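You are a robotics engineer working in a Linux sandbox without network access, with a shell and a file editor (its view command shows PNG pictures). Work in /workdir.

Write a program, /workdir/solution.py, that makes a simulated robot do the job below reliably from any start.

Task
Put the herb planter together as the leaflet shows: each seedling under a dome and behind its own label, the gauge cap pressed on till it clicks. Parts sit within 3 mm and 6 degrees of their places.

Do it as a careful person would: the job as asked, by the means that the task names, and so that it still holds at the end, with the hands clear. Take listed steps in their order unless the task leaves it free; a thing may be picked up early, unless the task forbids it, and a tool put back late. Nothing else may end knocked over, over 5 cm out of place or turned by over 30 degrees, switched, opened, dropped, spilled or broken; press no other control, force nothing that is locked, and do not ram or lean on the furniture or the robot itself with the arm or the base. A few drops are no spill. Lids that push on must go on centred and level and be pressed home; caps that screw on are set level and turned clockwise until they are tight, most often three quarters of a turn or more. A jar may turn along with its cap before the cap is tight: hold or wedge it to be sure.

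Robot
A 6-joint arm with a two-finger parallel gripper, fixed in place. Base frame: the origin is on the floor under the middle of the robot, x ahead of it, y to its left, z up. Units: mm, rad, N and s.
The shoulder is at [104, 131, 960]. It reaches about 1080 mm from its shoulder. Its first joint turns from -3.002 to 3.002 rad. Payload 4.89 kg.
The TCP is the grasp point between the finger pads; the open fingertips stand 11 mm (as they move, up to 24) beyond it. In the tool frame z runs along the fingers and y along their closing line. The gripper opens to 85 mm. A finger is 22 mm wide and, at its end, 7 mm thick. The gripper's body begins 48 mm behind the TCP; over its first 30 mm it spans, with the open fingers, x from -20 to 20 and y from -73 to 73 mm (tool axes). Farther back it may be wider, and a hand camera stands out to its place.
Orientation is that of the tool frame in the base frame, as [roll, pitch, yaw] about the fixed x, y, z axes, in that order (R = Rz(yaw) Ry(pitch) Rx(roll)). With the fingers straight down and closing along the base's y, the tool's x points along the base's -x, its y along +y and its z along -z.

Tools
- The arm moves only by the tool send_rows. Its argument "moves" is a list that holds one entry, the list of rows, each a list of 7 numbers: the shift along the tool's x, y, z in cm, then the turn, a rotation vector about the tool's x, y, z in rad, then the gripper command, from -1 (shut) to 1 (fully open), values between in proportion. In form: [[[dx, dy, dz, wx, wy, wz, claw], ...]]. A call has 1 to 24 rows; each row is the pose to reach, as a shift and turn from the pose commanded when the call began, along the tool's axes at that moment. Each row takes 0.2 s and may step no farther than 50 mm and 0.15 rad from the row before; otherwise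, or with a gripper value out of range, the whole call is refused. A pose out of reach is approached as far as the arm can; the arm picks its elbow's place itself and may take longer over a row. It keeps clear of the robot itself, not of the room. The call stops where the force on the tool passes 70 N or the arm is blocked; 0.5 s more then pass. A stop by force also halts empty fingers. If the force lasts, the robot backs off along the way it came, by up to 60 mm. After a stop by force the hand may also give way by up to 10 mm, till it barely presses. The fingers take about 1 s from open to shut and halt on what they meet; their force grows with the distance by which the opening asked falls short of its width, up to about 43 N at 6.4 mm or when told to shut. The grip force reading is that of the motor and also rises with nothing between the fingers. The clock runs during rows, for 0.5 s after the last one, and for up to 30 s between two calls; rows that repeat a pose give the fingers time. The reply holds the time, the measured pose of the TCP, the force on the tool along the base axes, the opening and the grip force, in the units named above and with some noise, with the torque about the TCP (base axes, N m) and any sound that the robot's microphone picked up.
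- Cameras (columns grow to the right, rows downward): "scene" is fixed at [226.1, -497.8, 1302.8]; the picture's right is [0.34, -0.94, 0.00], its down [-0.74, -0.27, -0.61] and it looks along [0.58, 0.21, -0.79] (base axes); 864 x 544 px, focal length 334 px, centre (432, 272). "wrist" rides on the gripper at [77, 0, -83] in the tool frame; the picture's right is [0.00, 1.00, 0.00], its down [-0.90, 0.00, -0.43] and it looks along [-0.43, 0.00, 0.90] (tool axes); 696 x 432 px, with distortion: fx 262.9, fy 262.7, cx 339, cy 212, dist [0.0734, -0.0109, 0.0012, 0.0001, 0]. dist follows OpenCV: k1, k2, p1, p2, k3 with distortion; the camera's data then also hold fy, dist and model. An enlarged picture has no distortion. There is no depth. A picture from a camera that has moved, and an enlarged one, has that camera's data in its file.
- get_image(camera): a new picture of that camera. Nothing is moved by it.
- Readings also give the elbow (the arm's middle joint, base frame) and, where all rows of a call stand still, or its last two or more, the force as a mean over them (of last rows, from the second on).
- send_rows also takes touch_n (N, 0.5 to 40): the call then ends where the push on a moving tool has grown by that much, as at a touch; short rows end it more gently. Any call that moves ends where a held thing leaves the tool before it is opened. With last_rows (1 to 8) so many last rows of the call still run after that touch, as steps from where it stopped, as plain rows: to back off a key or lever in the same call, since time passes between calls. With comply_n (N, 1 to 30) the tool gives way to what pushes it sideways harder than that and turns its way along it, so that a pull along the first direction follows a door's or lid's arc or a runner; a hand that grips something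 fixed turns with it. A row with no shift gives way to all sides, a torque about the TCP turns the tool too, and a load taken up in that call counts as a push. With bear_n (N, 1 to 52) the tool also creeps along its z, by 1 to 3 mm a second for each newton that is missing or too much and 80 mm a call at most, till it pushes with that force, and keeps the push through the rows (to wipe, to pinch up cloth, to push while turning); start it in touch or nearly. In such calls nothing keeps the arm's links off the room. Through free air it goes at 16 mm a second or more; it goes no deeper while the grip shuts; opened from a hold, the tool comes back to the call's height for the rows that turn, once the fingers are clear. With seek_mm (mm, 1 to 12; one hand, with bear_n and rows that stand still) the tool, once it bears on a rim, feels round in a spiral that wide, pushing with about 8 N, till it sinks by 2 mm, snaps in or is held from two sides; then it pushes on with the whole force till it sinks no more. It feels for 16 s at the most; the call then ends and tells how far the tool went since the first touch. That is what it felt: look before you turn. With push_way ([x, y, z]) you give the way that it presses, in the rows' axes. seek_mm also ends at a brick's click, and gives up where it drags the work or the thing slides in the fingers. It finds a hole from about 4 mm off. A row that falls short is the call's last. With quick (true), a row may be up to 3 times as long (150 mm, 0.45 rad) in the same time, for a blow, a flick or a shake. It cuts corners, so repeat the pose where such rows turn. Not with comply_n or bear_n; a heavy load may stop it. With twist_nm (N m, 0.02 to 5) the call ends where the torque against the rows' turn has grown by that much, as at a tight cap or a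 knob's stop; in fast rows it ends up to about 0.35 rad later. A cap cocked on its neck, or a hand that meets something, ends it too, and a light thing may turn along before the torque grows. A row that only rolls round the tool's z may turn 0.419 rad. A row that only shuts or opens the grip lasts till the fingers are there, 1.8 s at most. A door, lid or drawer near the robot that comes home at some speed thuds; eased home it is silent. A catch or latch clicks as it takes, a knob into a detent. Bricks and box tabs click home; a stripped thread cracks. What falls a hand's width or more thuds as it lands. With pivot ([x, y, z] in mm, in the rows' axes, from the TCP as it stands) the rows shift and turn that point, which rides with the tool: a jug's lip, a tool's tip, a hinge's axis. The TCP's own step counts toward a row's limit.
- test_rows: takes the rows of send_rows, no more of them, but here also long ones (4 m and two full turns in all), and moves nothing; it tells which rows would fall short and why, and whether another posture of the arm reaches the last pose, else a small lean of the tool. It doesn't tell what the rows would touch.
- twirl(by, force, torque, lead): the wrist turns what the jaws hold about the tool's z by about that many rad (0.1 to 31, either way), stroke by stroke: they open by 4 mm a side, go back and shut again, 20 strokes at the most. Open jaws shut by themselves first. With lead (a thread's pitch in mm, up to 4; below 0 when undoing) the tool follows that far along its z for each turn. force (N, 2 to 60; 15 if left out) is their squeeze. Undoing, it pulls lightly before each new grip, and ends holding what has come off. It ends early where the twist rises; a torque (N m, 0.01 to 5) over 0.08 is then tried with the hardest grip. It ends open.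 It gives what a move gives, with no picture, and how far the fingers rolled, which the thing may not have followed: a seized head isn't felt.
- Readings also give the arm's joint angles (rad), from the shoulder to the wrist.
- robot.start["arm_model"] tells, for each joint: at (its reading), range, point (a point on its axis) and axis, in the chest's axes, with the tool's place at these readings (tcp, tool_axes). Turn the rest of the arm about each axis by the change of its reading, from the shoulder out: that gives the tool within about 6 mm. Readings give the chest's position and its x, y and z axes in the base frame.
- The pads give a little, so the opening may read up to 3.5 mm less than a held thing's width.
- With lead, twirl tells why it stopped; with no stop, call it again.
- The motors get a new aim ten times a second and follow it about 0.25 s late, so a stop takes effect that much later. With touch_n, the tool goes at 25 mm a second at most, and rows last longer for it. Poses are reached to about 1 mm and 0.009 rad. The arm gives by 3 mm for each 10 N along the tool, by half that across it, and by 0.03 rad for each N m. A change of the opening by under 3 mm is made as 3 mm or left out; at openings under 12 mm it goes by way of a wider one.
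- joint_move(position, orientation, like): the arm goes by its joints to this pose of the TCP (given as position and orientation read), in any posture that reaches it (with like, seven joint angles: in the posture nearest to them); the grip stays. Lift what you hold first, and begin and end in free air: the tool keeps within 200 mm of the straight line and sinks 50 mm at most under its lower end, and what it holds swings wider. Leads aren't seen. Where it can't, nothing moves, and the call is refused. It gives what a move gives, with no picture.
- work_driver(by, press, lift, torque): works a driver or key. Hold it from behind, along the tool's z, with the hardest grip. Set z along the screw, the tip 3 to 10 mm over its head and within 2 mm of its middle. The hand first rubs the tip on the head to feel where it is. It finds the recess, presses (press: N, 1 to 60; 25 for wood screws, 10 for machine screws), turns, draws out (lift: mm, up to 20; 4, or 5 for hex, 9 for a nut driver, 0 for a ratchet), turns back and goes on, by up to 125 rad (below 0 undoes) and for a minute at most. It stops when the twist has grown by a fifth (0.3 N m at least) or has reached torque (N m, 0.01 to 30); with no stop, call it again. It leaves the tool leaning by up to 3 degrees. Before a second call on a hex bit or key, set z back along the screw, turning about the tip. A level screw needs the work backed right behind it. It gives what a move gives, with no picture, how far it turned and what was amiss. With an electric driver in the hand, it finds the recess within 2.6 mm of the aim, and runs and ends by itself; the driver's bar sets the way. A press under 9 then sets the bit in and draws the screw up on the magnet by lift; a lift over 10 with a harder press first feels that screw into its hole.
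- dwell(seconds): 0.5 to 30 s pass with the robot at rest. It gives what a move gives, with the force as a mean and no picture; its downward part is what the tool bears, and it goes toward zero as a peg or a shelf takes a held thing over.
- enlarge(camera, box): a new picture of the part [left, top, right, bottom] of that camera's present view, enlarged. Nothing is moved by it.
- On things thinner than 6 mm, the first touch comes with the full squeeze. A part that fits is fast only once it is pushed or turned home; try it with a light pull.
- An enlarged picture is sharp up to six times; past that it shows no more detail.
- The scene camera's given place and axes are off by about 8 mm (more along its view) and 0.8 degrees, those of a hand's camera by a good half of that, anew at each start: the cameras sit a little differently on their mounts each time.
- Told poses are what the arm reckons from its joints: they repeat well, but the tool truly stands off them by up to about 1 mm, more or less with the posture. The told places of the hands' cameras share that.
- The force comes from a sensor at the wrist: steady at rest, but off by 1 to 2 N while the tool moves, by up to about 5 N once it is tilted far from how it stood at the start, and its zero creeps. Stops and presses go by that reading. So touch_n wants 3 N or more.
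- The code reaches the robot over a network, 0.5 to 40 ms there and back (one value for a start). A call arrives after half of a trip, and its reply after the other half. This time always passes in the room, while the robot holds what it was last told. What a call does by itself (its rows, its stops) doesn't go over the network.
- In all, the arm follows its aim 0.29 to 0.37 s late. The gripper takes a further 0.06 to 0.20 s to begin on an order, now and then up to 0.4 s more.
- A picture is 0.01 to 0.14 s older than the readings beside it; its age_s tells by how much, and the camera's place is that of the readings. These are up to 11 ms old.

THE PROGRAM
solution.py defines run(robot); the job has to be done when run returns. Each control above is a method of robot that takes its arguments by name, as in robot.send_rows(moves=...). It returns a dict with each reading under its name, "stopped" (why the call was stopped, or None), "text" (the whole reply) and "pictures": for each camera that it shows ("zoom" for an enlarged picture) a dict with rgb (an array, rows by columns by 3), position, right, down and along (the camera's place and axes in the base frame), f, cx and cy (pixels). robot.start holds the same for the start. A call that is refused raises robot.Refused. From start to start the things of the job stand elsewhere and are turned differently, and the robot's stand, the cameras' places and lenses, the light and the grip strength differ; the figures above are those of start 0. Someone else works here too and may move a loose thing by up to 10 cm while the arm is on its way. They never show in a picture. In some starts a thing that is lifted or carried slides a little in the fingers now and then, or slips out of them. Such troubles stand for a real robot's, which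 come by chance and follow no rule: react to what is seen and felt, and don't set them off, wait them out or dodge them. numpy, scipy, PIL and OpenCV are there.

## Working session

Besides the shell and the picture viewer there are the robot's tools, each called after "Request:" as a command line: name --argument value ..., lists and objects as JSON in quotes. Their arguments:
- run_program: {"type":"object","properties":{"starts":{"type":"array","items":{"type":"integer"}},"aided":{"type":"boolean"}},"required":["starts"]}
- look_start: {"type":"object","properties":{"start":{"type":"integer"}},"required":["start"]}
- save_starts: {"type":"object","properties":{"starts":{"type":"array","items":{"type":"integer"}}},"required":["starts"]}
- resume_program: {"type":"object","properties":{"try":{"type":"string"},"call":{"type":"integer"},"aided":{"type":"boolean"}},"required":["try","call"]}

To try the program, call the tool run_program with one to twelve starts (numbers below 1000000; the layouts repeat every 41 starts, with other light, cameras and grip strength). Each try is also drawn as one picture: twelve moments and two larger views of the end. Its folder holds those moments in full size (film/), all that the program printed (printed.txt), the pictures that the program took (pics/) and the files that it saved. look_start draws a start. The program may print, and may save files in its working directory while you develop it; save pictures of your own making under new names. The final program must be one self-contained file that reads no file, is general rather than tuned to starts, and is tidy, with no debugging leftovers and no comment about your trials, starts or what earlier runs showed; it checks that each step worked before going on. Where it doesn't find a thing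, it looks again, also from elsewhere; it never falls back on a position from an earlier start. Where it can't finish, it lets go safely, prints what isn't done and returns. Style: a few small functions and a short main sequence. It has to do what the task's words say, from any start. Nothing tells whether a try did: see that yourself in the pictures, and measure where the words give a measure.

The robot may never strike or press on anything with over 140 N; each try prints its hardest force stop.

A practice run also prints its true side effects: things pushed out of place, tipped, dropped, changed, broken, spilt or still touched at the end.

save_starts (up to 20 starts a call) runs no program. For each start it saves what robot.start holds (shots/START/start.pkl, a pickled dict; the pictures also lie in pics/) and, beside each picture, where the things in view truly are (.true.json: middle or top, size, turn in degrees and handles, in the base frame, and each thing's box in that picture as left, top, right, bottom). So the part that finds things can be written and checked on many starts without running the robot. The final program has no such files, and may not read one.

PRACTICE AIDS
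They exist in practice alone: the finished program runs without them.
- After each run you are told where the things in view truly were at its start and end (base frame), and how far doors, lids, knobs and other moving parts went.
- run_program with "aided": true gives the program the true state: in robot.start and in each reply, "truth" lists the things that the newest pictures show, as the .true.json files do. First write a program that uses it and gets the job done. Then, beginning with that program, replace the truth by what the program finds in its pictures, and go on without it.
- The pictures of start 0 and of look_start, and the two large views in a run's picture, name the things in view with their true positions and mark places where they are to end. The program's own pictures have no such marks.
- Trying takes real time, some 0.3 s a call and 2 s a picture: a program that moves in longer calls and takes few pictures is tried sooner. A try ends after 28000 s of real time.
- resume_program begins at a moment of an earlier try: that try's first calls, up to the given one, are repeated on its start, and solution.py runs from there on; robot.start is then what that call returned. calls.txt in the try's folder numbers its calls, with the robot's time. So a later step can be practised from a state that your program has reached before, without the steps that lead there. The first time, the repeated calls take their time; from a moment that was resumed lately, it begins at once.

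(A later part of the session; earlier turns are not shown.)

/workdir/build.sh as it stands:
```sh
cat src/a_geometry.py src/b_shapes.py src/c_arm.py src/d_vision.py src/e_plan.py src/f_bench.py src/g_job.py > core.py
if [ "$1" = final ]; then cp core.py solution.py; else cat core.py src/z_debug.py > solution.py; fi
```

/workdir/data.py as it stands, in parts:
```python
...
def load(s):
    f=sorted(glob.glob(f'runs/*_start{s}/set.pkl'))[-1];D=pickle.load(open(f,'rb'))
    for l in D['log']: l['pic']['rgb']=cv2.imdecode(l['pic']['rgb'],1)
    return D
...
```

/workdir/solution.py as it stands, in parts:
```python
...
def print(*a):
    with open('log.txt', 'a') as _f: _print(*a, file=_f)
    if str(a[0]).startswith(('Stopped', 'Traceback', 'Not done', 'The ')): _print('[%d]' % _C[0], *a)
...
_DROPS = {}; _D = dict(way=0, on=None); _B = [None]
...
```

```bash
cd /workdir && cat runs/046_start4/log.txt | cut -c1-200 | head -90
```

```text
survey 193s mount [-2.5  1.5 -8.8] [-15.9   4.5  -5.2]
  > deck [ 529.3 -286.4  750. ] -138.8  0.78
  > pot [ 729.2 -179.1  769. ] 0.0  0.71
  > pot [ 652.7 -115.4  769. ] 0.0  0.71
  > pot [1035.4 -339.2  768.9] 0.0  0.70
  > gauge tube [ 511.  -655.7  794. ] 0.0  0.66
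  > gauge cap [ 316.6 -424.1  766.6] 0.0  0.63
  > chive seedling [ 951.  -152.9  792. ] 0.0  0.52
  > gauge float [ 461.4 -718.8  802.6] 0.0  0.51
  > dome [ 361.6 -562.3  777. ] 0.0  0.51
  > dome [ 429.6 -503.2  777. ] 0.0  0.49
  > basil seedling [ 900.2 -204.8  789. ] 0.0  0.49
  > dome [ 262.2 -578.7  777. ] 0.0  0.48
  > purple basil seedling [ 848.9 -254.3  789. ] 0.0  0.47
  > basil label [ 395.4 -711.2  774. ] -131.1  0.47
  > purple basil label [ 488.4 -592.3  774. ] -126.6  0.45
  > chive label [ 441.8 -652.3  774. ] -131.1  0.42
  > trough [ 632.  -390.3  774.6] -134.5  0.86
PLACE deck call 38 t 51.8
   track deck [ 529.1 -285.7  740. ] -138.73 moved [-0.3  0.7  0. ] m0.78 #1  ERR [0.1 1.3] 0.0 tilt 0
   track deck [ 528.7 -285.7  740. ] -138.72 moved [-0.4 -0.   0. ] m0.77 #2  ERR [-0.3  1.3] 0.0 tilt 0
   tilt 0 roll -1.50 w 14.0 f 25.0
  INSERT call 46
      TILTED planter deck [682.0, -440.0, 957.0] 30 -135.0 [922.0, 992.0]
   track trough [ 632.3 -390.8  740. ] -134.53 moved [ 0.4 -0.5  0. ] m0.78 #3  
   hold foot(tool)  [-0.1  0.6 -0.5] turn [ 0.   0.2 -0.1] m0.64 w 14.0 #4  ERR [-0.5  0.8] 0.1 tilt 0
      [53] stop: row 14: touch as was asked; the commande [ 610.1 -361.7  829.5] [0.0, 0.0, 0.4] 14.0
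   in at [0.3 0.1 0.1] seat [ 632.3 -390.8  798. ] [0.0, 0.0, 0.4]
   track deck [ 633.  -390.2  798. ] -134.37 moved [0.6 0.6 0. ] m0.74 #5  ERR [-0.   1.8] 0.0 tilt 0
PLACE left pot call 56 t 108.0
   track pot [ 729.2 -179.3  740. ]  moved [ 0.2 -0.3  0. ] m0.80 #6  ERR [0.4 1.7] 0.0 tilt 0
   track pot [ 729.1 -179.2  740. ]  moved [-0.1  0.1  0. ] m0.73 #7  ERR [0.2 1.8] 0.0 tilt 0
   tilt 0 roll 0.07 w 52.4 f 11.8
  INSERT call 64
   hold foot(tool)  [-1.4  1.1  1.3] turn [-0.1 -0.6 -0.1] m0.68 w 52.4 #8  ERR [0.  1.4] -1.4 tilt 1
   track deck [ 633.2 -391.3  798. ] -134.34 moved [ 0.2 -1.   0. ] m0.78 #9  ERR [0.2 0.7] 0.0 tilt 0
   in at [ 0.  -0.2  2.3] seat [ 715.9 -326.7  757. ] [0.5, 0.9, 0.9]
   track pot [ 715.6 -327.4  757. ]  moved [-0.3 -0.8  0. ] m0.77 #10  ERR [-0.3  1.6] 0.0 tilt 0
PLACE middle pot call 75 t 139.9
   track pot [ 653.2 -115.6  740. ]  moved [ 0.6 -0.3  0. ] m0.77 #11  ERR [0.3 1.4] 0.0 tilt 0
   track pot [ 652.9 -115.5  740. ]  moved [-0.3  0.1  0. ] m0.70 #12  ERR [0.  1.5] 0.0 tilt 0
   tilt 0 roll -0.07 w 52.8 f 11.6
  INSERT call 83
   hold foot(tool)  [-1.2  0.7  1.2] turn [-0.  -0.4  0. ] m0.74 w 52.8 #13  ERR [0.4 0.4] -1.3 tilt 0
   track deck [ 633.5 -391.2  798. ] -134.36 moved [0.3 0.1 0. ] m0.74 #14  ERR [0.5 0.8] 0.0 tilt 0
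   in at [-0.4 -0.2  2.5] seat [ 665.9 -378.1  757. ] [0.9, 0.2, 0.4]
   track pot [ 665.3 -376.9  757. ]  moved [-0.6  1.2  0. ] m0.80 #15  ERR [0.4 1. ] 0.0 tilt 0
PLACE right pot call 94 t 171.8
   track pot [1035.7 -340.9  740. ]  moved [ 0.4 -1.7  0. ] m0.74 #16  ERR [-0.2  1.1] -0.0 tilt 0
   track pot [1042.1 -336.9  740. ]  moved [6.5 4.  0. ] m0.01 #17 FAIL ERR [-84.7  -6.9] -0.0 tilt 0
Stopped short, as the pot is not where it was.
   strays pot call 124 17s [1126. -327.  768.]/0.73 [1126. -327.  768.]/0.72 [1150. -333.  767.]/0.46 [1117. -326.  801.]/0.33 [1077. -313.  843.]/0.25
   examine pot [1126.1 -327.   768.1] m0.73 -> [1127.2 -328.4  768.5] tilt 0 m0.75 #18 22s ERR [0.2 1.6] -0.5 tilt 0
survey 65s mount [-2.5  1.5 -8.8] [-15.9   4.5  -5.2]
  > gauge tube [ 511.1 -655.4  794. ] 0.0  0.72
  > gauge cap [ 316.4 -424.3  766.6] 0.0  0.70
  > chive seedling [ 951.8 -153.9  792. ] 0.0  0.51
  > gauge float [ 461.3 -719.4  802.6] 0.0  0.53
  > dome [ 361.6 -562.4  777. ] 0.0  0.49
  > dome [ 429.7 -503.2  777. ] 0.0  0.50
  > basil seedling [ 900.4 -205.   789. ] 0.0  0.47
  > dome [ 263.1 -579.3  777. ] 0.0  0.40
  > purple basil seedling [ 848.7 -255.5  789. ] 0.0  0.53
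  > basil label [ 395.3 -711.8  774. ] -131.4  0.42
  > purple basil label [ 487.4 -592.4  774. ] -128.2  0.37
  > chive label [ 441.1 -652.2  774. ] -130.7  0.38
  > pot [1127.2 -328.4  768.5] 6.6  0.75
  > trough [ 632.3 -390.8  774.6] -134.5  0.78
PLACE right pot call 132 t 242.1
   examine pot [1127.2 -328.4  768.5] m0.75 -> [1127.  -328.3  768.5] tilt 0 m0.75 #19 18s ERR [0.  1.7] -0.5 tilt 0
  TURN ABOUT pot
   examine pot [1127.  -328.3  768.5] m0.75 -> [1126.8 -328.2  768.6] tilt 0 m0.74 #20 16s ERR [-0.2  1.8] -0.3 tilt 0
  TURN ABOUT pot
   examine pot [1126.8 -328.2  768.6] m0.74 -> [1126.7 -328.3  768.9] tilt 0 m0.75 #21 14s ERR [-0.3  1.7] -0.1 tilt 0
Stopped short, as no grasp reaches the pot.
survey 25s mount [-2.5  1.5 -8.8] [-15.9   4.5  -5.2]
  > gauge tube [ 511.3 -655.4  794. ] 0.0  0.65
  > gauge cap [ 316.7 -423.8  766.6] 0.0  0.68
  > chive seedling [ 951.8 -153.2  792. ] 0.0  0.48
  > gauge float [ 461.5 -718.8  802.6] 0.0  0.46
  > dome [ 361.5 -562.2  777. ] 0.0  0.50
  > dome [ 429.5 -503.1  777. ] 0.0  0.47
  > basil seedling [ 900.  -203.6  789. ] 0.0  0.45
  > dome [ 261.8 -577.7  777. ] 0.0  0.49
  > purple basil seedling [ 849.2 -254.2  789. ] 0.0  0.48
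  > basil label [ 395.2 -711.   774. ] -130.5  0.44
  > purple basil label [ 489.4 -593.1  774. ] -128.6  0.46
  > chive label [ 441.9 -651.7  774. ] -129.7  0.40
  > pot [1126.  -326.5  768.9] -0.0  0.60
  > trough [ 632.3 -390.8  774.6] -134.5  0.78
```

```bash
cd /workdir && for s in 0 2 6; do echo == $s; grep -E "survey|  > |INSPECT|^    (left|middle|right|basil|purple|chive)|OUT|FAIL|TILTED|PRESS|hold" runs/046_start$s/log.txt | cut -c1-170 | grep -vE "^  > (pot|dome)" | head -50; done
```

```text
== 0
survey 191s mount [-0.4 -1.8 -2. ] [-9.8 -2.9 -0.3]
  > deck [ 453.6 -203.7  750. ] -133.5  0.81
  > gauge tube [ 450.2 -566.8  794. ] 0.0  0.77
  > gauge cap [ 345.1 -346.9  766.6] 0.0  0.68
  > gauge float [ 383.4 -610.6  802.6] 0.0  0.60
  > chive seedling [851.7  37.9 792. ] 0.0  0.54
  > purple basil label [ 449.1 -500.6  774. ] -146.6  0.53
  > basil label [ 323.8 -582.7  774. ] -145.9  0.52
  > basil seedling [801.7 -14.7 789. ] 0.0  0.52
  > chive label [ 386.6 -541.6  774. ] -146.7  0.51
  > purple basil seedling [752.  -66.7 789. ] 0.0  0.48
  > trough [ 597.8 -285.8  774.6] -134.8  0.88
      TILTED planter deck [647.0, -335.0, 957.0] 30 -135.0 [922.0, 993.0]
   hold foot(tool)  [ 0.3 -0.5 -0.9] turn [ 0.4 -0.3 -0.3] m0.71 w 14.1 #4  ERR [-0.6 -0.9] 0.4 tilt 0
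   hold foot(tool)  [-1.3  0.   2.1] turn [-0.2 -0.3 -0.1] m0.66 w 51.9 #8  ERR [1.4 0.3] -1.2 tilt 1
   hold foot(tool)  [-1.   0.8  2. ] turn [-0.2 -0.2 -0.3] m0.73 w 51.6 #13  ERR [ 1.4 -0.7] -0.9 tilt 0
   hold foot(tool)  [-1.5  0.2  1.5] turn [-0.  -0.5  0.1] m0.71 w 51.6 #18  ERR [ 0.5 -0.8] -0.8 tilt 0
   hold foot(tool) [25.  8.] [0. 0. 0.] turn [-0. -0. -0.] m0.41 w 31.2 #23  ERR [ 0.3 -0.4] 2.2 tilt 1
   hold foot(tool) [34. 12.] [0. 0. 0.] turn [ 0.  0. -0.] m0.40 w 32.1 #28  ERR [-0.5  0.1] -0.3 tilt 0
   hold foot(tool) [30. 62.] [0. 0. 0.] turn [-0. -0.  0.] m0.42 w 29.7 #33  ERR [-0.7 -0.1] 1.1 tilt 0
   hold foot(tool)  [-0.3 -0.2 -0.7] turn [ 0.4 -0.1  0.1] m0.73 w 19.2 #38  ERR [ 0.8 -0.1] -0.3 tilt 0
   hold foot(tool)  [ 0.1 -0.6  0.3] turn [ 0.4 -0.3 -0. ] m0.50 w 10.8 #43  ERR [-0.   0.7] -0.5 tilt 1
   hold foot(tool)  [0.  0.6 0.6] turn [0.2 0.4 0.5] m0.57 w 20.7 #48  ERR [ 1.1 -0.2] -1.0 tilt 0
PRESS ok True call 251
   hold foot(tool)  [ 0.1 -0.6 -0.3] turn [ 0.5 -0.1  0. ] m0.46 w 15.3 #53  ERR [-0.5 -0.1] 0.5 tilt 1
   hold foot(tool)  [ 0.4  0.3 -1.2] turn [-0.1  0.   0. ] m0.47 w 15.3 #58  ERR [-0.   0.7] 0.4 tilt 0
   hold foot(tool)  [-0.3 -0.1  0.6] turn [ 0.2 -0.1  0. ] m0.44 w 15.3 #63  ERR [-0.4  0.7] -0.0 tilt 0
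   hold foot(tool)  [-1.4  0.4  1.8] turn [ 0.4 -0.3 -0.6] m0.71 w 2.7 #68  ERR [ 0.7 -0.3] -1.6 tilt 0
   hold foot(tool)  [-1.1  0.1  1. ] turn [-0.9 -0.1 -0.2] m0.70 w 2.7 #73  ERR [0.1 0.6] -1.8 tilt 0
   hold foot(tool)  [-0.7  1.   1.7] turn [-0.1  0.2 -0.2] m0.56 w 2.7 #78  ERR [0.2 0. ] -1.7 tilt 0
INSPECT call 363
    left dome [-0.1 -0.1 -0.1] [ -0.1  -0.4 -11.9] 0.52
    middle dome [-0.3  0.   0. ] [-0.4 -0.2 99.7] 0.53
    right dome [ 0.8  0.2 -0.1] [  0.1  -0.6 110.2] 0.56
    basil label [-0.7 -0.7 -0.5] [ 0.3 -0.2 -0.7] 0.57
    purple basil label [0.9 0.2 0.1] [ 1.8  0.1 -0.4] 0.58
    chive label [-0.6  0.2 -0.6] [0.6 0.5 0.3] 0.59
== 2
      TILTED gauge cap [454.0, -418.0, 752.0] 94 120.0 [734.0, 770.0]
survey 195s mount [-5.4 -4.7 -2.9] [ 5.4 -6.3 -0.1]
  > deck [ 650.5 -250.2  750. ] -133.9  0.83
  > gauge tube [ 666.1 -676.9  794. ] 0.0  0.77
  > basil seedling [ 986.1 -185.8  789. ] 0.0  0.61
  > chive seedling [1043.9 -142.8  792. ] 0.0  0.57
  > basil label [ 537.8 -681.6  774. ] -152.0  0.56
  > purple basil seedling [ 928.4 -228.8  789. ] 0.0  0.55
  > purple basil label [ 670.1 -611.1  774. ] -152.8  0.54
  > chive label [ 603.7 -646.1  774. ] -153.1  0.51
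  > gauge float [ 595.3 -714.   802.6] 0.0  0.50
  > gauge cap [ 454.3 -417.8  751.7] 19.7 lying 0.45
  > trough [ 737.8 -356.2  774.6] -135.3  0.77
      TILTED planter deck [786.0, -406.0, 957.0] 30 -135.0 [922.0, 993.0]
   hold foot(tool)  [ 0.5  0.5 -0.7] turn [0.5 0.  0. ] m0.77 w 13.9 #4  ERR [-0.1  1. ] 0.8 tilt 0
   hold foot(tool)  [-1.3  0.6  1.8] turn [ 0.1 -0.1 -0.4] m0.71 w 52.4 #8  ERR [1.2 0.4] -1.7 tilt 0
   hold foot(tool)  [-1.2  0.7  2.4] turn [ 0.  -0.2 -0.1] m0.71 w 52.1 #13  ERR [1.5 0.3] -1.0 tilt 0
   hold foot(tool)  [ 0.2 -0.   1.1] turn [ 0.1 -0.1 -0.3] m0.74 w 52.4 #18  ERR [ 0.6 -0.7] -1.0 tilt 0
   hold foot(tool) [26.  9.] [0. 0. 0.] turn [0. 0. 0.] m0.50 w 32.5 #23  ERR [-1.   0.2] -0.0 tilt 0
   hold foot(tool) [38. 12.] [0. 0. 0.] turn [-0. -0. -0.] m0.51 w 31.9 #28  ERR [-0.2  0.4] 0.4 tilt 1
   hold foot(tool) [31. 36.] [0. 0. 0.] turn [0. 0. 0.] m0.52 w 30.7 #33  ERR [-1.  0.] -0.3 tilt 0
   hold foot(tool)  [-1.1  1.   1.1] turn [-0.1 -0.5 -0.3] m0.71 w 20.1 #38  ERR [0.8 0.9] 0.3 tilt 0
   hold foot(tool)  [-0.7  0.8 -0.2] turn [-0.2 -0.7  0.1] m0.14 w 11.2 #43  ERR [0.5 0.7] -0.2 tilt 0
   hold foot(tool)  [ 1.7 -0.4  0.3] turn [0.1 0.6 0.1] m0.68 w 20.5 #48  ERR [0.5 0.5] -0.4 tilt 1
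PRESS ok True call 250
   hold foot(tool)  [ 0.1  0.1 -0.6] turn [ 0.5 -0.   0.1] m0.47 w 15.2 #53  ERR [0.1 0.3] -0.3 tilt 1
   hold foot(tool)  [ 0.6  0.3 -0.2] turn [0.2 0.3 0.3] m0.51 w 15.2 #58  ERR [0.4 0.2] 0.2 tilt 0
   hold foot(tool)  [-0.1  0.1 -0.2] turn [0.4 0.1 0.1] m0.45 w 15.2 #63  ERR [0.5 0.3] 0.7 tilt 0
   hold foot(tool)  [-1.   0.5  1.6] turn [ 0.2 -0.2  0.4] m0.57 w 2.8 #68  ERR [0.7 1.1] -1.2 tilt 0
   hold foot(tool)  [-0.1  0.3 -0.9] turn [ 0.2 -0.8  0.1] m0.62 w 2.8 #73  ERR [0.6 0.8] 0.2 tilt 0
   hold foot(tool)  [-1.1  0.9  0.1] turn [-0.5 -2.   0.6] m0.69 w 2.8 #78  ERR [0.2 1.4] 1.0 tilt 0
INSPECT call 360
    left dome [ 0.4 -0.5 -0.4] [-0.  -0.3 -9.1] 0.51
    middle dome [ 0.5 -0.2 -0.5] [-0.2 -0.2 18.1] 0.52
    right dome [-0.1 -0.2 -0.6] [-0.3 -0.3 91.2] 0.53
    basil label [ 0.7  0.3 -0.4] [0.7 0.2 0.2] 0.58
    purple basil label [ 0.3  0.  -0.1] [0.8 0.7 0.4] 0.58
    chive label [ 0.7  0.9 -0.4] [ 1.1 -0.7 -0.4] 0.58
== 6
      TILTED gauge cap [389.0, -439.0, 752.0] 94 171.0 [734.0, 770.0]
survey 193s mount [ 0.6  0.4 -1.5] [ 4.5 -5.1 -2.5]
  > deck [ 501.6 -241.1  750. ] -129.9  0.80
  > gauge tube [ 460.2 -646.1  794. ] 0.0  0.78
  > gauge float [ 403.1 -702.3  802.6] 0.0  0.58
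  > basil seedling [ 852.5 -177.2  789. ] 0.0  0.57
  > purple basil label [ 446.1 -581.9  774. ] -135.4  0.57
  > chive seedling [ 903.8 -126.7  792. ] 0.0  0.57
  > purple basil seedling [ 801.2 -227.8  789. ] 0.0  0.54
  > chive label [ 392.4 -634.2  774. ] -136.1  0.53
  > basil label [ 339.  -686.9  774. ] -135.4  0.52
  > gauge cap [ 389.4 -440.1  751.7] 71.0 lying 0.44
  > trough [ 597.7 -357.9  774.6] -135.1  0.83
      TILTED planter deck [647.0, -407.0, 957.0] 30 -135.0 [922.0, 992.0]
   hold foot(tool)  [-0.3  0.6 -1. ] turn [-0.3 -0.1  0.2] m0.77 w 14.0 #4  ERR [ 0.5 -0.6] 0.7 tilt 0
   hold foot(tool)  [-0.1 -0.4  1.1] turn [-0.1  0.1  0. ] m0.70 w 52.4 #8  ERR [ 0.8 -0.9] -1.4 tilt 0
   hold foot(tool)  [-1.3  0.4  1.6] turn [-0.1  0.  -0. ] m0.74 w 52.4 #13  ERR [ 0.8 -2.4] -0.8 tilt 0
   hold foot(tool)  [-1.1  0.3  1.3] turn [-0.3 -0.3  0. ] m0.73 w 52.4 #18  ERR [ 0.4 -2.1] -1.0 tilt 0
   hold foot(tool) [41. 36.] [0. 0. 0.] turn [-0.  0. -0.] m0.44 w 32.4 #23  ERR [-0.2 -0.9] -0.4 tilt 1
   hold foot(tool) [32. 27.] [0. 0. 0.] turn [ 0. -0. -0.] m0.47 w 32.0 #28  ERR [ 0.8 -1.2] 0.2 tilt 0
   hold foot(tool) [21. 57.] [0. 0. 0.] turn [-0.  0. -0.] m0.50 w 31.3 #33  ERR [ 1.  -0.8] -0.3 tilt 0
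   hold foot(tool)  [-0.3 -0.6  0.7] turn [ 0.3 -0.2 -0.1] m0.71 w 19.6 #38  ERR [ 0.5 -1. ] -0.3 tilt 0
   hold foot(tool)  [0.4 0.1 0.5] turn [-0.2 -0.1  0. ] m0.50 w 11.3 #43  ERR [ 0.1 -1.2] 0.1 tilt 0
   hold foot(tool)  [ 1.4 -0.   0.3] turn [ 0.   1.  -0.3] m0.50 w 20.7 #48  ERR [-0.4 -0.3] 0.1 tilt 1
PRESS ok True call 248
   hold foot(tool)  [ 0.  -0.2 -0.4] turn [ 0.1 -0.2 -0.2] m0.19 w 15.2 #53  ERR [ 0.3 -1.2] 0.8 tilt 0
   hold foot(tool)  [ 0.6 -0.5 -1.4] turn [0.2 1.4 0.1] m0.34 w 15.2 #58  ERR [ 0.1 -1.3] 1.4 tilt 0
   hold foot(tool)  [ 1.3 -0.  -2.2] turn [-0.   1.3  0. ] m0.32 w 15.2 #63  ERR [ 0.  -0.3] 2.0 tilt 0
   hold foot(tool)  [-0.4  0.4  1.5] turn [ 0.7 -0.1  0.1] m0.70 w 2.8 #68  ERR [-0.3 -1.2] -1.1 tilt 0
   hold foot(tool)  [-0.2  0.6  1.6] turn [-0.1  0.1  0. ] m0.66 w 2.8 #73  ERR [-0.3 -1. ] -1.5 tilt 0
   hold foot(tool)  [-0.8  1.2  2.1] turn [-0.7  0.2 -0.1] m0.64 w 2.8 #78  ERR [-0.4 -2.1] -2.2 tilt 0
INSPECT call 364
    left dome [-0.3 -0.5  0.2] [-0.2 -0.5  0.8] 0.52
    middle dome [0.2 0.  0.1] [-0.1 -0.5 89.8] 0.52
    right dome [-0.5  0.5 -0. ] [  0.   -1.1 116.7] 0.54
    basil label [-0.9  0.4 -0.7] [ 0.   0.2 -0. ] 0.57
    purple basil label [-1.  -0.7 -0.7] [-0.2 -0.   0.1] 0.58
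    chive label [-0.8  1.1 -0.7] [-2.8 -0.6 -0.5] 0.51
```

View /workdir/runs/046_start4/film.png

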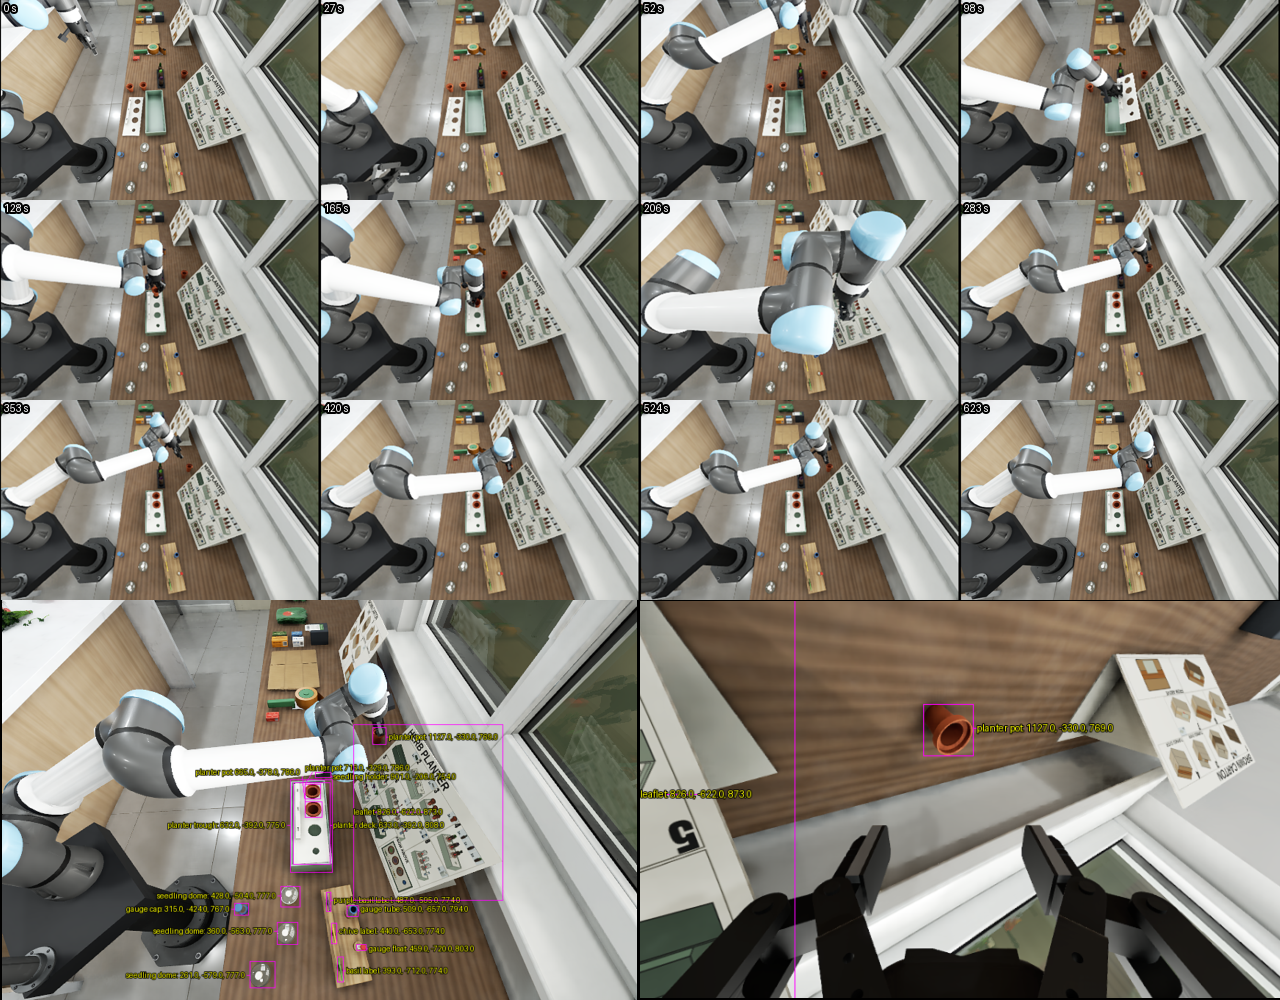

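```bash
cd /workdir && ls shots | tr '\n' ' ' && python - <<'E'
import pickle
for s in (0,1,2):
    d=pickle.load(open(f'shots/{s}/start.pkl','rb')); print(d['pictures']['scene']['position'], d['pictures']['wrist']['f'])
E
cat > drops.py <<'E'
# usage: python drops.py "{start: {step: [distances]}}"  -> practice build with injected drops
import pickle,sys,os
os.system('sh build.sh')
plan=eval(sys.argv[1]); out={}
for s,d in plan.items():
    p=pickle.load(open(f'shots/{s}/start.pkl','rb'))['pictures']['scene']['position']
    out[tuple(round(float(x)) for x in p)]=d
open('solution.py','a').write(f'''
_run2 = run
def run(robot):
    _DROPS.update({out!r}.get(tuple(round(float(x)) for x in robot.start['pictures']['scene']['position']), {{}}))
    _run2(robot)
''')
E
python drops.py "{9:{'deck':[45],'basil seedling':[45],'gauge tube':[45],'basil label':[45]},10:{'left pot':[45],'gauge float':[45],'left dome':[45],'chive label':[150]},11:{'middle pot':[200],'gauge cap':[150],'middle dome':[250],'purple basil label':[260]},12:{'chive seedling':[150],'gauge tube':[200]},13:{'deck':[200],'gauge float':[250]},14:{'purple basil seedling':[260],'gauge cap':[45]}}"; tail -5 solution.py | cut -c1-300
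```

```text
0 1 10 11 12 13 14 15 16 17 18 19 2 20 21 22 23 24 25 26 27 28 29 3 30 4 5 6 7 8 9 [ 226.1 -497.8 1302.8] 262.9
[ 222.9 -644.9 1462.4] 262.9
[ 400.  -496.7 1461.2] 262.9

_run2 = run
def run(robot):
    _DROPS.update({(401, 491, 1305): {'deck': [45], 'basil seedling': [45], 'gauge tube': [45], 'basil label': [45]}, (398, -644, 1463): {'left pot': [45], 'gauge float': [45], 'left dome': [45], 'chive label': [150]}, (57, -648, 1464): {'middle pot': [200], 'gauge cap': [150], 'middle dome': [250],
    _run2(robot)
```

Request:
run_program --starts '[9,10,11,12,13,14]' --aided true

```text
start 9: the program ran to its end; ended at 428 s after 192 calls; force stops 0; side effects: none; picture: runs/047_start9/film.png
truly, at the start (base frame, mm): planter deck middle [452.0, -218.0, 750.0], turned -132.0 degrees; planter pot middle [744.0, 53.0, 769.0], turned 12.0 degrees; basil seedling middle [817.0, -145.0, 791.0], turned -127.0 degrees; basil label middle [338.0, -622.0, 774.0], turned -126.0 degrees; seedling dome middle [383.0, -420.0, 777.0], turned -141.0 degrees; planter pot middle [949.0, -344.0, 769.0], turned 155.0 degrees; purple basil seedling middle [774.0, -203.0, 791.0], turned -127.0 degrees; purple basil label middle [427.0, -501.0, 774.0], turned -126.0 degrees; seedling dome middle [297.0, -484.0, 777.0], turned -139.0 degrees; planter pot middle [645.0, 0.0, 769.0], turned 6.0 degrees; chive seedling middle [860.0, -87.0, 794.0], turned -127.0 degrees; chive label middle [382.0, -561.0, 774.0], turned -126.0 degrees; seedling dome middle [192.0, -526.0, 777.0], turned -157.0 degrees; gauge tube middle [451.0, -562.0, 794.0], turned -126.0 degrees; gauge float middle [404.0, -627.0, 803.0], turned -126.0 degrees; gauge cap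 middle [276.0, -360.0, 752.0], turned -34.0 degrees
truly, at the end (base frame, mm): planter deck middle [449.0, -215.0, 750.0], turned -131.0 degrees; planter pot middle [744.0, 53.0, 769.0], turned 12.0 degrees; basil seedling middle [817.0, -145.0, 791.0], turned -127.0 degrees; basil label middle [338.0, -622.0, 774.0], turned -126.0 degrees; seedling dome middle [383.0, -420.0, 777.0], turned -141.0 degrees; planter pot middle [949.0, -344.0, 769.0], turned 155.0 degrees; purple basil seedling middle [774.0, -203.0, 791.0], turned -127.0 degrees; purple basil label middle [427.0, -501.0, 774.0], turned -126.0 degrees; seedling dome middle [297.0, -484.0, 777.0], turned -139.0 degrees; planter pot middle [645.0, 0.0, 769.0], turned 6.0 degrees; chive seedling middle [860.0, -87.0, 794.0], turned -127.0 degrees; chive label middle [382.0, -561.0, 774.0], turned -126.0 degrees; seedling dome middle [192.0, -526.0, 777.0], turned -157.0 degrees; gauge tube middle [451.0, -562.0, 794.0], turned -126.0 degrees; gauge float middle [404.0, -627.0, 803.0], turned -126.0 degrees; gauge cap middle [276.0, -360.0, 752.0], turned -34.0 degrees
[46] Stopped short, as the deck slipped out of the fingers.
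[75] Stopped short, as a place cannot be looked at.
[104] Stopped short, as a place cannot be looked at.
[133] Stopped short, as a place cannot be looked at.
[162] Stopped short, as a place cannot be looked at.
[191] Stopped short, as a place cannot be looked at.
[192] Not done: deck, left pot, middle pot, right pot, basil seedling, purple basil seedling, chive seedling, gauge tube, gauge float, gauge cap, left dome, middle dome, right dome, basil label, purple basil label, chive label, the cap's click.

start 10: the program ran to its end; ended at 1240 s after 688 calls; force stops 0; side effects: none; picture: runs/047_start10/film.png
truly, at the start (base frame, mm): planter deck middle [596.0, -133.0, 750.0], turned -135.0 degrees; planter pot middle [1050.0, -145.0, 769.0], turned 139.0 degrees; basil seedling middle [946.0, -92.0, 791.0], turned -136.0 degrees; basil label middle [498.0, -581.0, 774.0], turned -125.0 degrees; seedling dome middle [493.0, -298.0, 777.0], turned -136.0 degrees; planter pot middle [825.0, -1.0, 769.0], turned 116.0 degrees; purple basil seedling middle [894.0, -142.0, 791.0], turned -136.0 degrees; purple basil label middle [584.0, -458.0, 774.0], turned -125.0 degrees; seedling dome middle [473.0, -451.0, 777.0], turned -149.0 degrees; planter pot middle [806.0, -348.0, 769.0], turned -3.0 degrees; chive seedling middle [998.0, -42.0, 794.0], turned -136.0 degrees; chive label middle [541.0, -520.0, 774.0], turned -125.0 degrees; seedling dome middle [380.0, -435.0, 777.0], turned -114.0 degrees; gauge tube middle [610.0, -519.0, 794.0], turned -125.0 degrees; gauge float middle [564.0, -585.0, 803.0], turned -125.0 degrees; gauge cap middle [518.0, -399.0, 767.0], turned -162.0 degrees
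truly, at the end (base frame, mm): planter deck middle [704.0, -251.0, 808.0], turned -135.0 degrees; planter pot middle [685.0, -290.0, 786.0], turned 104.0 degrees; basil seedling middle [788.0, -188.0, 807.0], turned -159.0 degrees; basil label middle [752.0, -151.0, 828.0], turned -134.0 degrees; seedling dome middle [788.0, -187.0, 844.0], turned -107.0 degrees; planter pot middle [736.0, -238.0, 786.0], turned 112.0 degrees; purple basil seedling middle [736.0, -238.0, 807.0], turned -153.0 degrees; purple basil label middle [701.0, -202.0, 828.0], turned -134.0 degrees; seedling dome middle [736.0, -238.0, 844.0], turned -120.0 degrees; planter pot middle [787.0, -187.0, 786.0], turned 25.0 degrees; chive seedling middle [686.0, -291.0, 810.0], turned -161.0 degrees; chive label middle [650.0, -253.0, 828.0], turned -134.0 degrees; seedling dome middle [686.0, -290.0, 844.0], turned -81.0 degrees; gauge tube middle [637.0, -337.0, 790.0], turned -118.0 degrees; gauge float middle [637.0, -338.0, 804.0], turned -116.0 degrees; gauge cap middle [637.0, -337.0, 853.0], turned -161.0 degrees
[64] Stopped short, as the pot slipped out of the fingers.
[314] Stopped short, as the gauge float slipped out of the fingers.
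[441] Stopped short, as the dome slipped out of the fingers.
[621] Stopped short, as the chive label slipped out of the fingers.
[688] The planter is put together.

start 11: the program ran to its end; ended at 1099 s after 630 calls; force stops 0; side effects: none; picture: runs/047_start11/film.png
truly, at the start (base frame, mm): planter deck middle [554.0, -341.0, 750.0], turned -136.0 degrees; planter pot middle [787.0, -499.0, 769.0], turned -161.0 degrees; basil seedling middle [935.0, -248.0, 791.0], turned -139.0 degrees; basil label middle [419.0, -707.0, 774.0], turned -138.0 degrees; seedling dome middle [483.0, -539.0, 777.0], turned -145.0 degrees; planter pot middle [1055.0, -362.0, 769.0], turned 89.0 degrees; purple basil seedling middle [881.0, -295.0, 791.0], turned -139.0 degrees; purple basil label middle [530.0, -606.0, 774.0], turned -138.0 degrees; seedling dome middle [422.0, -616.0, 777.0], turned -140.0 degrees; planter pot middle [841.0, -204.0, 769.0], turned 68.0 degrees; chive seedling middle [990.0, -201.0, 794.0], turned -139.0 degrees; chive label middle [474.0, -656.0, 774.0], turned -138.0 degrees; seedling dome middle [315.0, -660.0, 777.0], turned -144.0 degrees; gauge tube middle [541.0, -671.0, 794.0], turned -138.0 degrees; gauge float middle [482.0, -725.0, 803.0], turned -138.0 degrees; gauge cap middle [391.0, -442.0, 767.0], turned -145.0 degrees
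truly, at the end (base frame, mm): planter deck middle [668.0, -428.0, 808.0], turned -135.0 degrees; planter pot middle [751.0, -364.0, 786.0], turned -127.0 degrees; basil seedling middle [752.0, -365.0, 807.0], turned -160.0 degrees; basil label middle [716.0, -328.0, 828.0], turned -135.0 degrees; seedling dome middle [752.0, -365.0, 844.0], turned -115.0 degrees; planter pot middle [650.0, -466.0, 786.0], turned 81.0 degrees; purple basil seedling middle [699.0, -415.0, 807.0], turned -158.0 degrees; purple basil label middle [664.0, -378.0, 828.0], turned -135.0 degrees; seedling dome middle [700.0, -416.0, 844.0], turned -68.0 degrees; planter pot middle [699.0, -415.0, 786.0], turned 49.0 degrees; chive seedling middle [650.0, -465.0, 810.0], turned -169.0 degrees; chive label middle [614.0, -430.0, 828.0], turned -135.0 degrees; seedling dome middle [650.0, -466.0, 844.0], turned -110.0 degrees; gauge tube middle [602.0, -514.0, 790.0], turned -117.0 degrees; gauge float middle [602.0, -514.0, 804.0], turned -124.0 degrees; gauge cap middle [602.0, -514.0, 853.0], turned -149.0 degrees
[85] Stopped short, as the pot slipped out of the fingers.
[406] Stopped short, as the dome slipped out of the fingers.
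[535] Stopped short, as the purple basil label slipped out of the fingers.
[630] The planter is put together.

start 12: the program ran to its end; ended at 872 s after 508 calls; force stops 0; side effects: none; picture: runs/047_start12/film.png
truly, at the start (base frame, mm): planter deck middle [571.0, -213.0, 750.0], turned -135.0 degrees; planter pot middle [1045.0, -235.0, 769.0], turned -58.0 degrees; basil seedling middle [941.0, -143.0, 791.0], turned -135.0 degrees; basil label middle [454.0, -626.0, 774.0], turned -138.0 degrees; seedling dome middle [526.0, -460.0, 777.0], turned -142.0 degrees; planter pot middle [959.0, 5.0, 769.0], turned 81.0 degrees; purple basil seedling middle [890.0, -194.0, 791.0], turned -135.0 degrees; purple basil label middle [566.0, -527.0, 774.0], turned -138.0 degrees; seedling dome middle [395.0, -450.0, 777.0], turned -116.0 degrees; planter pot middle [872.0, -71.0, 769.0], turned 76.0 degrees; chive seedling middle [991.0, -92.0, 794.0], turned -135.0 degrees; chive label middle [510.0, -576.0, 774.0], turned -138.0 degrees; seedling dome middle [471.0, -509.0, 777.0], turned -130.0 degrees; gauge tube middle [577.0, -592.0, 794.0], turned -138.0 degrees; gauge float middle [517.0, -645.0, 803.0], turned -138.0 degrees; gauge cap middle [458.0, -424.0, 767.0], turned -120.0 degrees
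truly, at the end (base frame, mm): planter deck middle [704.0, -321.0, 808.0], turned -135.0 degrees; planter pot middle [737.0, -309.0, 786.0], turned 47.0 degrees; basil seedling middle [788.0, -259.0, 807.0], turned -160.0 degrees; basil label middle [752.0, -221.0, 828.0], turned -134.0 degrees; seedling dome middle [788.0, -259.0, 844.0], turned -117.0 degrees; planter pot middle [686.0, -360.0, 786.0], turned 86.0 degrees; purple basil seedling middle [737.0, -310.0, 807.0], turned -145.0 degrees; purple basil label middle [700.0, -272.0, 828.0], turned -135.0 degrees; seedling dome middle [687.0, -360.0, 844.0], turned -97.0 degrees; planter pot middle [788.0, -258.0, 786.0], turned 77.0 degrees; chive seedling middle [687.0, -359.0, 810.0], turned -85.0 degrees; chive label middle [650.0, -323.0, 828.0], turned -135.0 degrees; seedling dome middle [736.0, -309.0, 844.0], turned -104.0 degrees; gauge tube middle [637.0, -408.0, 790.0], turned -128.0 degrees; gauge float middle [638.0, -409.0, 804.0], turned -121.0 degrees; gauge cap middle [638.0, -408.0, 853.0], turned -135.0 degrees
[175] Stopped short, as the chive seedling is not seen in the fingers.
[508] The planter is put together.

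start 13: the program ran to its end; ended at 662 s after 294 calls; force stops 0; side effects: none; picture: runs/047_start13/film.png
truly, at the start (base frame, mm): planter deck middle [606.0, -295.0, 750.0], turned -137.0 degrees; planter pot middle [1064.0, -25.0, 769.0], turned -63.0 degrees; basil seedling middle [901.0, -183.0, 791.0], turned -128.0 degrees; basil label middle [438.0, -722.0, 774.0], turned -129.0 degrees; seedling dome middle [528.0, -511.0, 777.0], turned -159.0 degrees; planter pot middle [1038.0, -289.0, 769.0], turned 131.0 degrees; purple basil seedling middle [857.0, -240.0, 791.0], turned -128.0 degrees; purple basil label middle [532.0, -605.0, 774.0], turned -129.0 degrees; seedling dome middle [462.0, -572.0, 777.0], turned -120.0 degrees; planter pot middle [770.0, -133.0, 769.0], turned 57.0 degrees; chive seedling middle [946.0, -127.0, 794.0], turned -128.0 degrees; chive label middle [485.0, -664.0, 774.0], turned -129.0 degrees; seedling dome middle [373.0, -508.0, 777.0], turned -132.0 degrees; gauge tube middle [553.0, -668.0, 794.0], turned -129.0 degrees; gauge float middle [503.0, -730.0, 803.0], turned -129.0 degrees; gauge cap middle [403.0, -429.0, 752.0], turned 127.0 degrees
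truly, at the end (base frame, mm): planter deck middle [551.0, -320.0, 745.0], turned -136.0 degrees; planter pot middle [1064.0, -25.0, 769.0], turned -63.0 degrees; basil seedling middle [901.0, -183.0, 791.0], turned -128.0 degrees; basil label middle [438.0, -722.0, 774.0], turned -129.0 degrees; seedling dome middle [528.0, -511.0, 777.0], turned -159.0 degrees; planter pot middle [1038.0, -289.0, 769.0], turned 131.0 degrees; purple basil seedling middle [857.0, -240.0, 791.0], turned -128.0 degrees; purple basil label middle [532.0, -605.0, 774.0], turned -129.0 degrees; seedling dome middle [462.0, -572.0, 777.0], turned -120.0 degrees; planter pot middle [770.0, -133.0, 769.0], turned 57.0 degrees; chive seedling middle [946.0, -127.0, 794.0], turned -128.0 degrees; chive label middle [485.0, -664.0, 774.0], turned -129.0 degrees; seedling dome middle [373.0, -508.0, 777.0], turned -132.0 degrees; gauge tube middle [553.0, -668.0, 794.0], turned -129.0 degrees; gauge float middle [503.0, -730.0, 803.0], turned -129.0 degrees; gauge cap middle [403.0, -429.0, 752.0], turned 127.0 degrees
[48] Stopped short, as the deck slipped out of the fingers.
[97] Stopped short, as the fingers missed the deck.
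[146] Stopped short, as the fingers missed the deck.
[195] Stopped short, as the fingers missed the deck.
[244] Stopped short, as the fingers missed the deck.
[293] Stopped short, as the fingers missed the deck.
[294] Not done: deck, left pot, middle pot, right pot, basil seedling, purple basil seedling, chive seedling, gauge tube, gauge float, gauge cap, left dome, middle dome, right dome, basil label, purple basil label, chive label, the cap's click.

start 14: the program ran to its end; ended at 1402 s after 792 calls; force stops 0; side effects: none; picture: runs/047_start14/film.png
truly, at the start (base frame, mm): planter deck middle [582.0, -217.0, 750.0], turned -136.0 degrees; planter pot middle [898.0, 42.0, 769.0], turned -31.0 degrees; basil seedling middle [893.0, -262.0, 791.0], turned -132.0 degrees; basil label middle [361.0, -703.0, 774.0], turned -139.0 degrees; seedling dome middle [424.0, -398.0, 777.0], turned -146.0 degrees; planter pot middle [764.0, -232.0, 769.0], turned 137.0 degrees; purple basil seedling middle [846.0, -316.0, 791.0], turned -132.0 degrees; purple basil label middle [475.0, -605.0, 774.0], turned -139.0 degrees; seedling dome middle [319.0, -518.0, 777.0], turned -152.0 degrees; planter pot middle [789.0, -136.0, 769.0], turned 0.0 degrees; chive seedling middle [941.0, -209.0, 794.0], turned -132.0 degrees; chive label middle [418.0, -654.0, 774.0], turned -139.0 degrees; seedling dome middle [348.0, -603.0, 777.0], turned -136.0 degrees; gauge tube middle [485.0, -670.0, 794.0], turned -139.0 degrees; gauge float middle [424.0, -723.0, 803.0], turned -139.0 degrees; gauge cap middle [454.0, -491.0, 767.0], turned -152.0 degrees
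truly, at the end (base frame, mm): planter deck middle [633.0, -392.0, 808.0], turned -135.0 degrees; planter pot middle [614.0, -429.0, 786.0], turned -106.0 degrees; basil seedling middle [716.0, -328.0, 807.0], turned -156.0 degrees; planter pot middle [717.0, -329.0, 786.0], turned 132.0 degrees; purple basil seedling middle [604.0, -575.0, 757.0], turned -108.0 degrees; purple basil label middle [475.0, -605.0, 774.0], turned -139.0 degrees; planter pot middle [666.0, -379.0, 786.0], turned 14.0 degrees; chive seedling middle [941.0, -209.0, 794.0], turned -132.0 degrees; chive label middle [418.0, -654.0, 774.0], turned -139.0 degrees; seedling dome middle [348.0, -603.0, 777.0], turned -136.0 degrees; gauge tube middle [485.0, -670.0, 794.0], turned -139.0 degrees; gauge float middle [424.0, -723.0, 803.0], turned -139.0 degrees; gauge cap middle [454.0, -491.0, 767.0], turned -152.0 degrees; label holder middle [437.0, -677.0, 758.0], turned -139.0 degrees; planter trough middle [632.0, -392.0, 775.0], turned -135.0 degrees; leaflet middle [856.0, -600.0, 873.0], turned -124.0 degrees
[153] Stopped short, as the purple basil seedling is not seen in the fingers.
[291] Stopped short, as the purple basil seedling was not found.
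[412] Stopped short, as the purple basil seedling was not found.
[541] Stopped short, as the purple basil seedling was not found.
[662] Stopped short, as the purple basil seedling was not found.
[791] Stopped short, as the purple basil seedling was not found.
[792] Not done: purple basil seedling, chive seedling, gauge tube, gauge float, gauge cap, left dome, middle dome, right dome, basil label, purple basil label, chive label, the cap's click.
```

```bash
cd /workdir && cat > rec.sh <<'E'
grep -E "DROP|Stopped|examine|strays|TURN|TILTED|OUT|FAIL|TROUBLE|Traceback|Error|heard: thud" runs/$1/log.txt | grep -vE "TILTED planter deck .* 30 |TILTED gauge cap .*752.0. 94" | sed 's/  */ /g' | cut -c1-${3:-190} | head -${2:-14}
E
for s in 9 13 14; do echo == $s; sh rec.sh 047_start$s 18; done
```

```text
== 9
 DROP injected deck 45
Stopped short, as the deck slipped out of the fingers.
 strays deck call 71 66s [ 401. -269. 750.]/0.37 [ 495. -161. 749.]/0.43 [ 429. -201. 868.]/0.19 [ 335. -320. 851.]/0.18 [ 119. -629. 805.]/0.11
 examine deck [ 448.3 -215.3 750. ] m0.79 -> [ 448.3 -215.3 750. ] tilt 0 m0.79 #3 17s ERR [-0.7 -0.3] 0.0 tilt 0
Stopped short, as a place cannot be looked at.
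 strays deck call 100 54s [ 401. -269. 750.]/0.39 [ 495. -161. 750.]/0.45 [ 440. -199. 811.]/0.21 [ 511. -509. 770.]/0.00 [ 78. -638. 745.]/0.13
 examine deck [ 448.3 -214.8 750. ] m0.80 -> [ 448.3 -214.8 750. ] tilt 0 m0.80 #3 19s ERR [-0.7 0.2] 0.0 tilt 0
Stopped short, as a place cannot be looked at.
 strays deck call 129 42s [ 401. -269. 750.]/0.39 [ 495. -160. 749.]/0.44 [ 421. -180. 849.]/0.20 [ 453. -522. 758.]/0.03 [ 330. -304. 846.]/0.18
 examine deck [ 448.3 -214.9 750. ] m0.80 -> [ 448.3 -214.9 750. ] tilt 0 m0.80 #3 19s ERR [-0.7 0.1] 0.0 tilt 0
Stopped short, as a place cannot be looked at.
 strays deck call 158 37s [ 401. -269. 750.]/0.37 [ 495. -161. 749.]/0.44 [ 437. -211. 878.]/0.23 [ 342. -324. 850.]/0.13 [ 122. -631. 809.]/0.12
 examine deck [ 448.3 -215.1 750. ] m0.79 -> [ 448.3 -215.1 750. ] tilt 0 m0.79 #3 20s ERR [-0.7 -0.1] 0.0 tilt 0
Stopped short, as a place cannot be looked at.
 strays deck call 187 46s [ 401. -269. 751.]/0.39 [ 495. -160. 750.]/0.44 [ 426. -155. 867.]/0.21 [ 511. -507. 769.]/0.00 [ 117. -642. 764.]/0.12
 examine deck [ 448.3 -214.8 750. ] m0.79 -> [ 448.3 -214.8 750. ] tilt 0 m0.79 #3 15s ERR [-0.7 0.2] 0.0 tilt 0
Stopped short, as a place cannot be looked at.
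== 13
 DROP injected deck 200
 TROUBLE the deck slipped out of the fingers
Stopped short, as the deck slipped out of the fingers.
 TILTED planter deck [551.0, -320.0, 745.0] 170 -136.0 [726.0, 764.0]
 strays deck call 73 80s [ 493. -375. 758.]/0.24 [ 649. -224. 758.]/0.23 [ 543. -298. 849.]/0.26 [ 765. -794. 832.]/0.16 [ 706. -788. 766.]/0.13
 examine deck [ 531.7 -300.1 750. ] m0.48 -> [ 531.2 -299.3 756.7] tilt 1 m0.51 #3 30s ERR [-19.8 20.7] 20.7 tilt 170
 examine deck [ 531.2 -299.3 756.7] m0.51 -> [ 531.8 -299.8 755. ] tilt 2 m0.50 #4 32s ERR [-19.2 20.2] 19.0 tilt 170
Stopped short, as the fingers missed the deck.
 strays deck call 122 44s [ 492. -373. 763.]/0.28 [ 595. -274. 759.]/0.39 [ 543. -260. 844.]/0.25 [ 753. -795. 866.]/0.14
 examine deck [ 532.6 -301.4 750. ] m0.46 -> [ 532. -299.6 754.3] tilt 2 m0.50 #7 38s ERR [-19. 20.4] 18.3 tilt 170
 examine deck [ 532. -299.6 754.3] m0.50 -> [ 531.8 -299.7 754.9] tilt 1 m0.50 #8 23s ERR [-19.2 20.3] 18.9 tilt 170
Stopped short, as the fingers missed the deck.
 strays deck call 171 39s [ 487. -368. 782.]/0.16 [ 597. -275. 759.]/0.43 [ 535. -272. 874.]/0.25 [ 785. -810. 820.]/0.16 [669. 15. 751.]/0.04
 examine deck [ 531.6 -300.8 750. ] m0.47 -> [ 531.7 -300. 754.2] tilt 2 m0.49 #11 31s ERR [-19.3 20. ] 18.2 tilt 170
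 examine deck [ 531.7 -300. 754.2] m0.49 -> [ 531. -299. 757.8] tilt 1 m0.50 #12 27s ERR [-20. 21.] 21.8 tilt 170
Stopped short, as the fingers missed the deck.
 strays deck call 220 65s [ 493. -375. 758.]/0.23 [ 597. -274. 760.]/0.30 [ 542. -297. 847.]/0.25 [ 767. -831. 823.]/0.15 [ 329. -811. 798.]/0.09
 examine deck [ 531.6 -300.1 750. ] m0.47 -> [ 530.5 -298.8 754.7] tilt 9 m0.55 #15 26s ERR [-20.5 21.2] 18.8 tilt 170
== 14
 DROP injected purple basil seedling 260
 [151] heard: thud
 hold foot(tool) [-4. 0.] [0. 0. 0.] turn [-0. -0. 0.] m0.49 w 32.0 #28 FAIL ERR [-50.8 -50.2] 59.8 tilt 0
 TROUBLE the purple basil seedling is not seen in the fingers
Stopped short, as the purple basil seedling is not seen in the fingers.
 strays purple basil seedling call 187 30s [ 575. -512. 764.]/0.43 [ 571. -518. 835.]/0.08 [ 592. -499. 827.]/0.04 [ 531. -556. 838.]/0.04 [ 572. -517. 783.]/0.33
 examine purple basil seedling [ 575.4 -511.6 763.6] m0.43 -> [ 571.8 -515.8 762.7] tilt 84 m0.13 #29 22s ERR [-32.2 59.2] 21.6 tilt 87
 examine purple basil seedling [ 572.1 -517. 782.9] m0.33 -> [ 574.3 -515.3 769.3] tilt 86 m0.09 #30 18s ERR [-29.7 59.7] 30.1 tilt 87
 examine purple basil seedling [ 571.4 -518.3 835.1] m0.08 -> [ 568.1 -515.9 831. ] tilt 89 m0.05 #31 17s ERR [-35.9 59.1] 93.8 tilt 87
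 strays purple basil seedling call 235 26s [ 572. -518. 762.]/0.20 [ 631. -494. 846.]/0.07 [ 540. -581. 842.]/0.05 [ 634. -446. 855.]/0.05 [ 584. -506. 788.]/0.17
 examine purple basil seedling [ 572.4 -517.6 761.7] m0.20 -> [ 604.4 -575.6 756.2] tilt 88 m0.12 #32 19s ERR [ 0.4 -0.6] 18.6 tilt 87
 examine purple basil seedling [ 583.5 -505.5 788. ] m0.17 -> [ 579.5 -497.4 787.2] tilt 87 m0.07 #33 17s ERR [-24.5 77.6] 49.1 tilt 87
 strays purple basil seedling call 275 28s [ 570. -518. 766.]/0.44 [ 626. -456. 862.]/0.08 [ 571. -516. 794.]/0.18 [ 601. -504. 847.]/0.02 [ 533. -546. 826.]/0.03
 examine purple basil seedling [ 570.2 -517.6 765.7] m0.44 -> [ 604.3 -575.5 756.7] tilt 88 m0.11 #34 18s ERR [ 0.3 -0.5] 18.8 tilt 87
 examine purple basil seedling [ 570.8 -515.5 793.6] m0.18 -> [ 572.6 -515.4 791.7] tilt 86 m0.10 #35 10s ERR [-31.4 59.6] 52.3 tilt 87
Stopped short, as the purple basil seedling was not found.
 strays purple basil seedling call 316 24s [ 574. -513. 755.]/0.46 [ 598. -490. 827.]/0.03 [ 547. -540. 810.]/0.09 [ 559. -546. 862.]/0.05 [ 573. -518. 858.]/0.09
 examine purple basil seedling [ 573.7 -513.3 755.5] m0.46 -> [ 571.5 -520.6 755.7] tilt 84 m0.14 #36 18s ERR [-32.5 54.4] 15.3 tilt 87
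```

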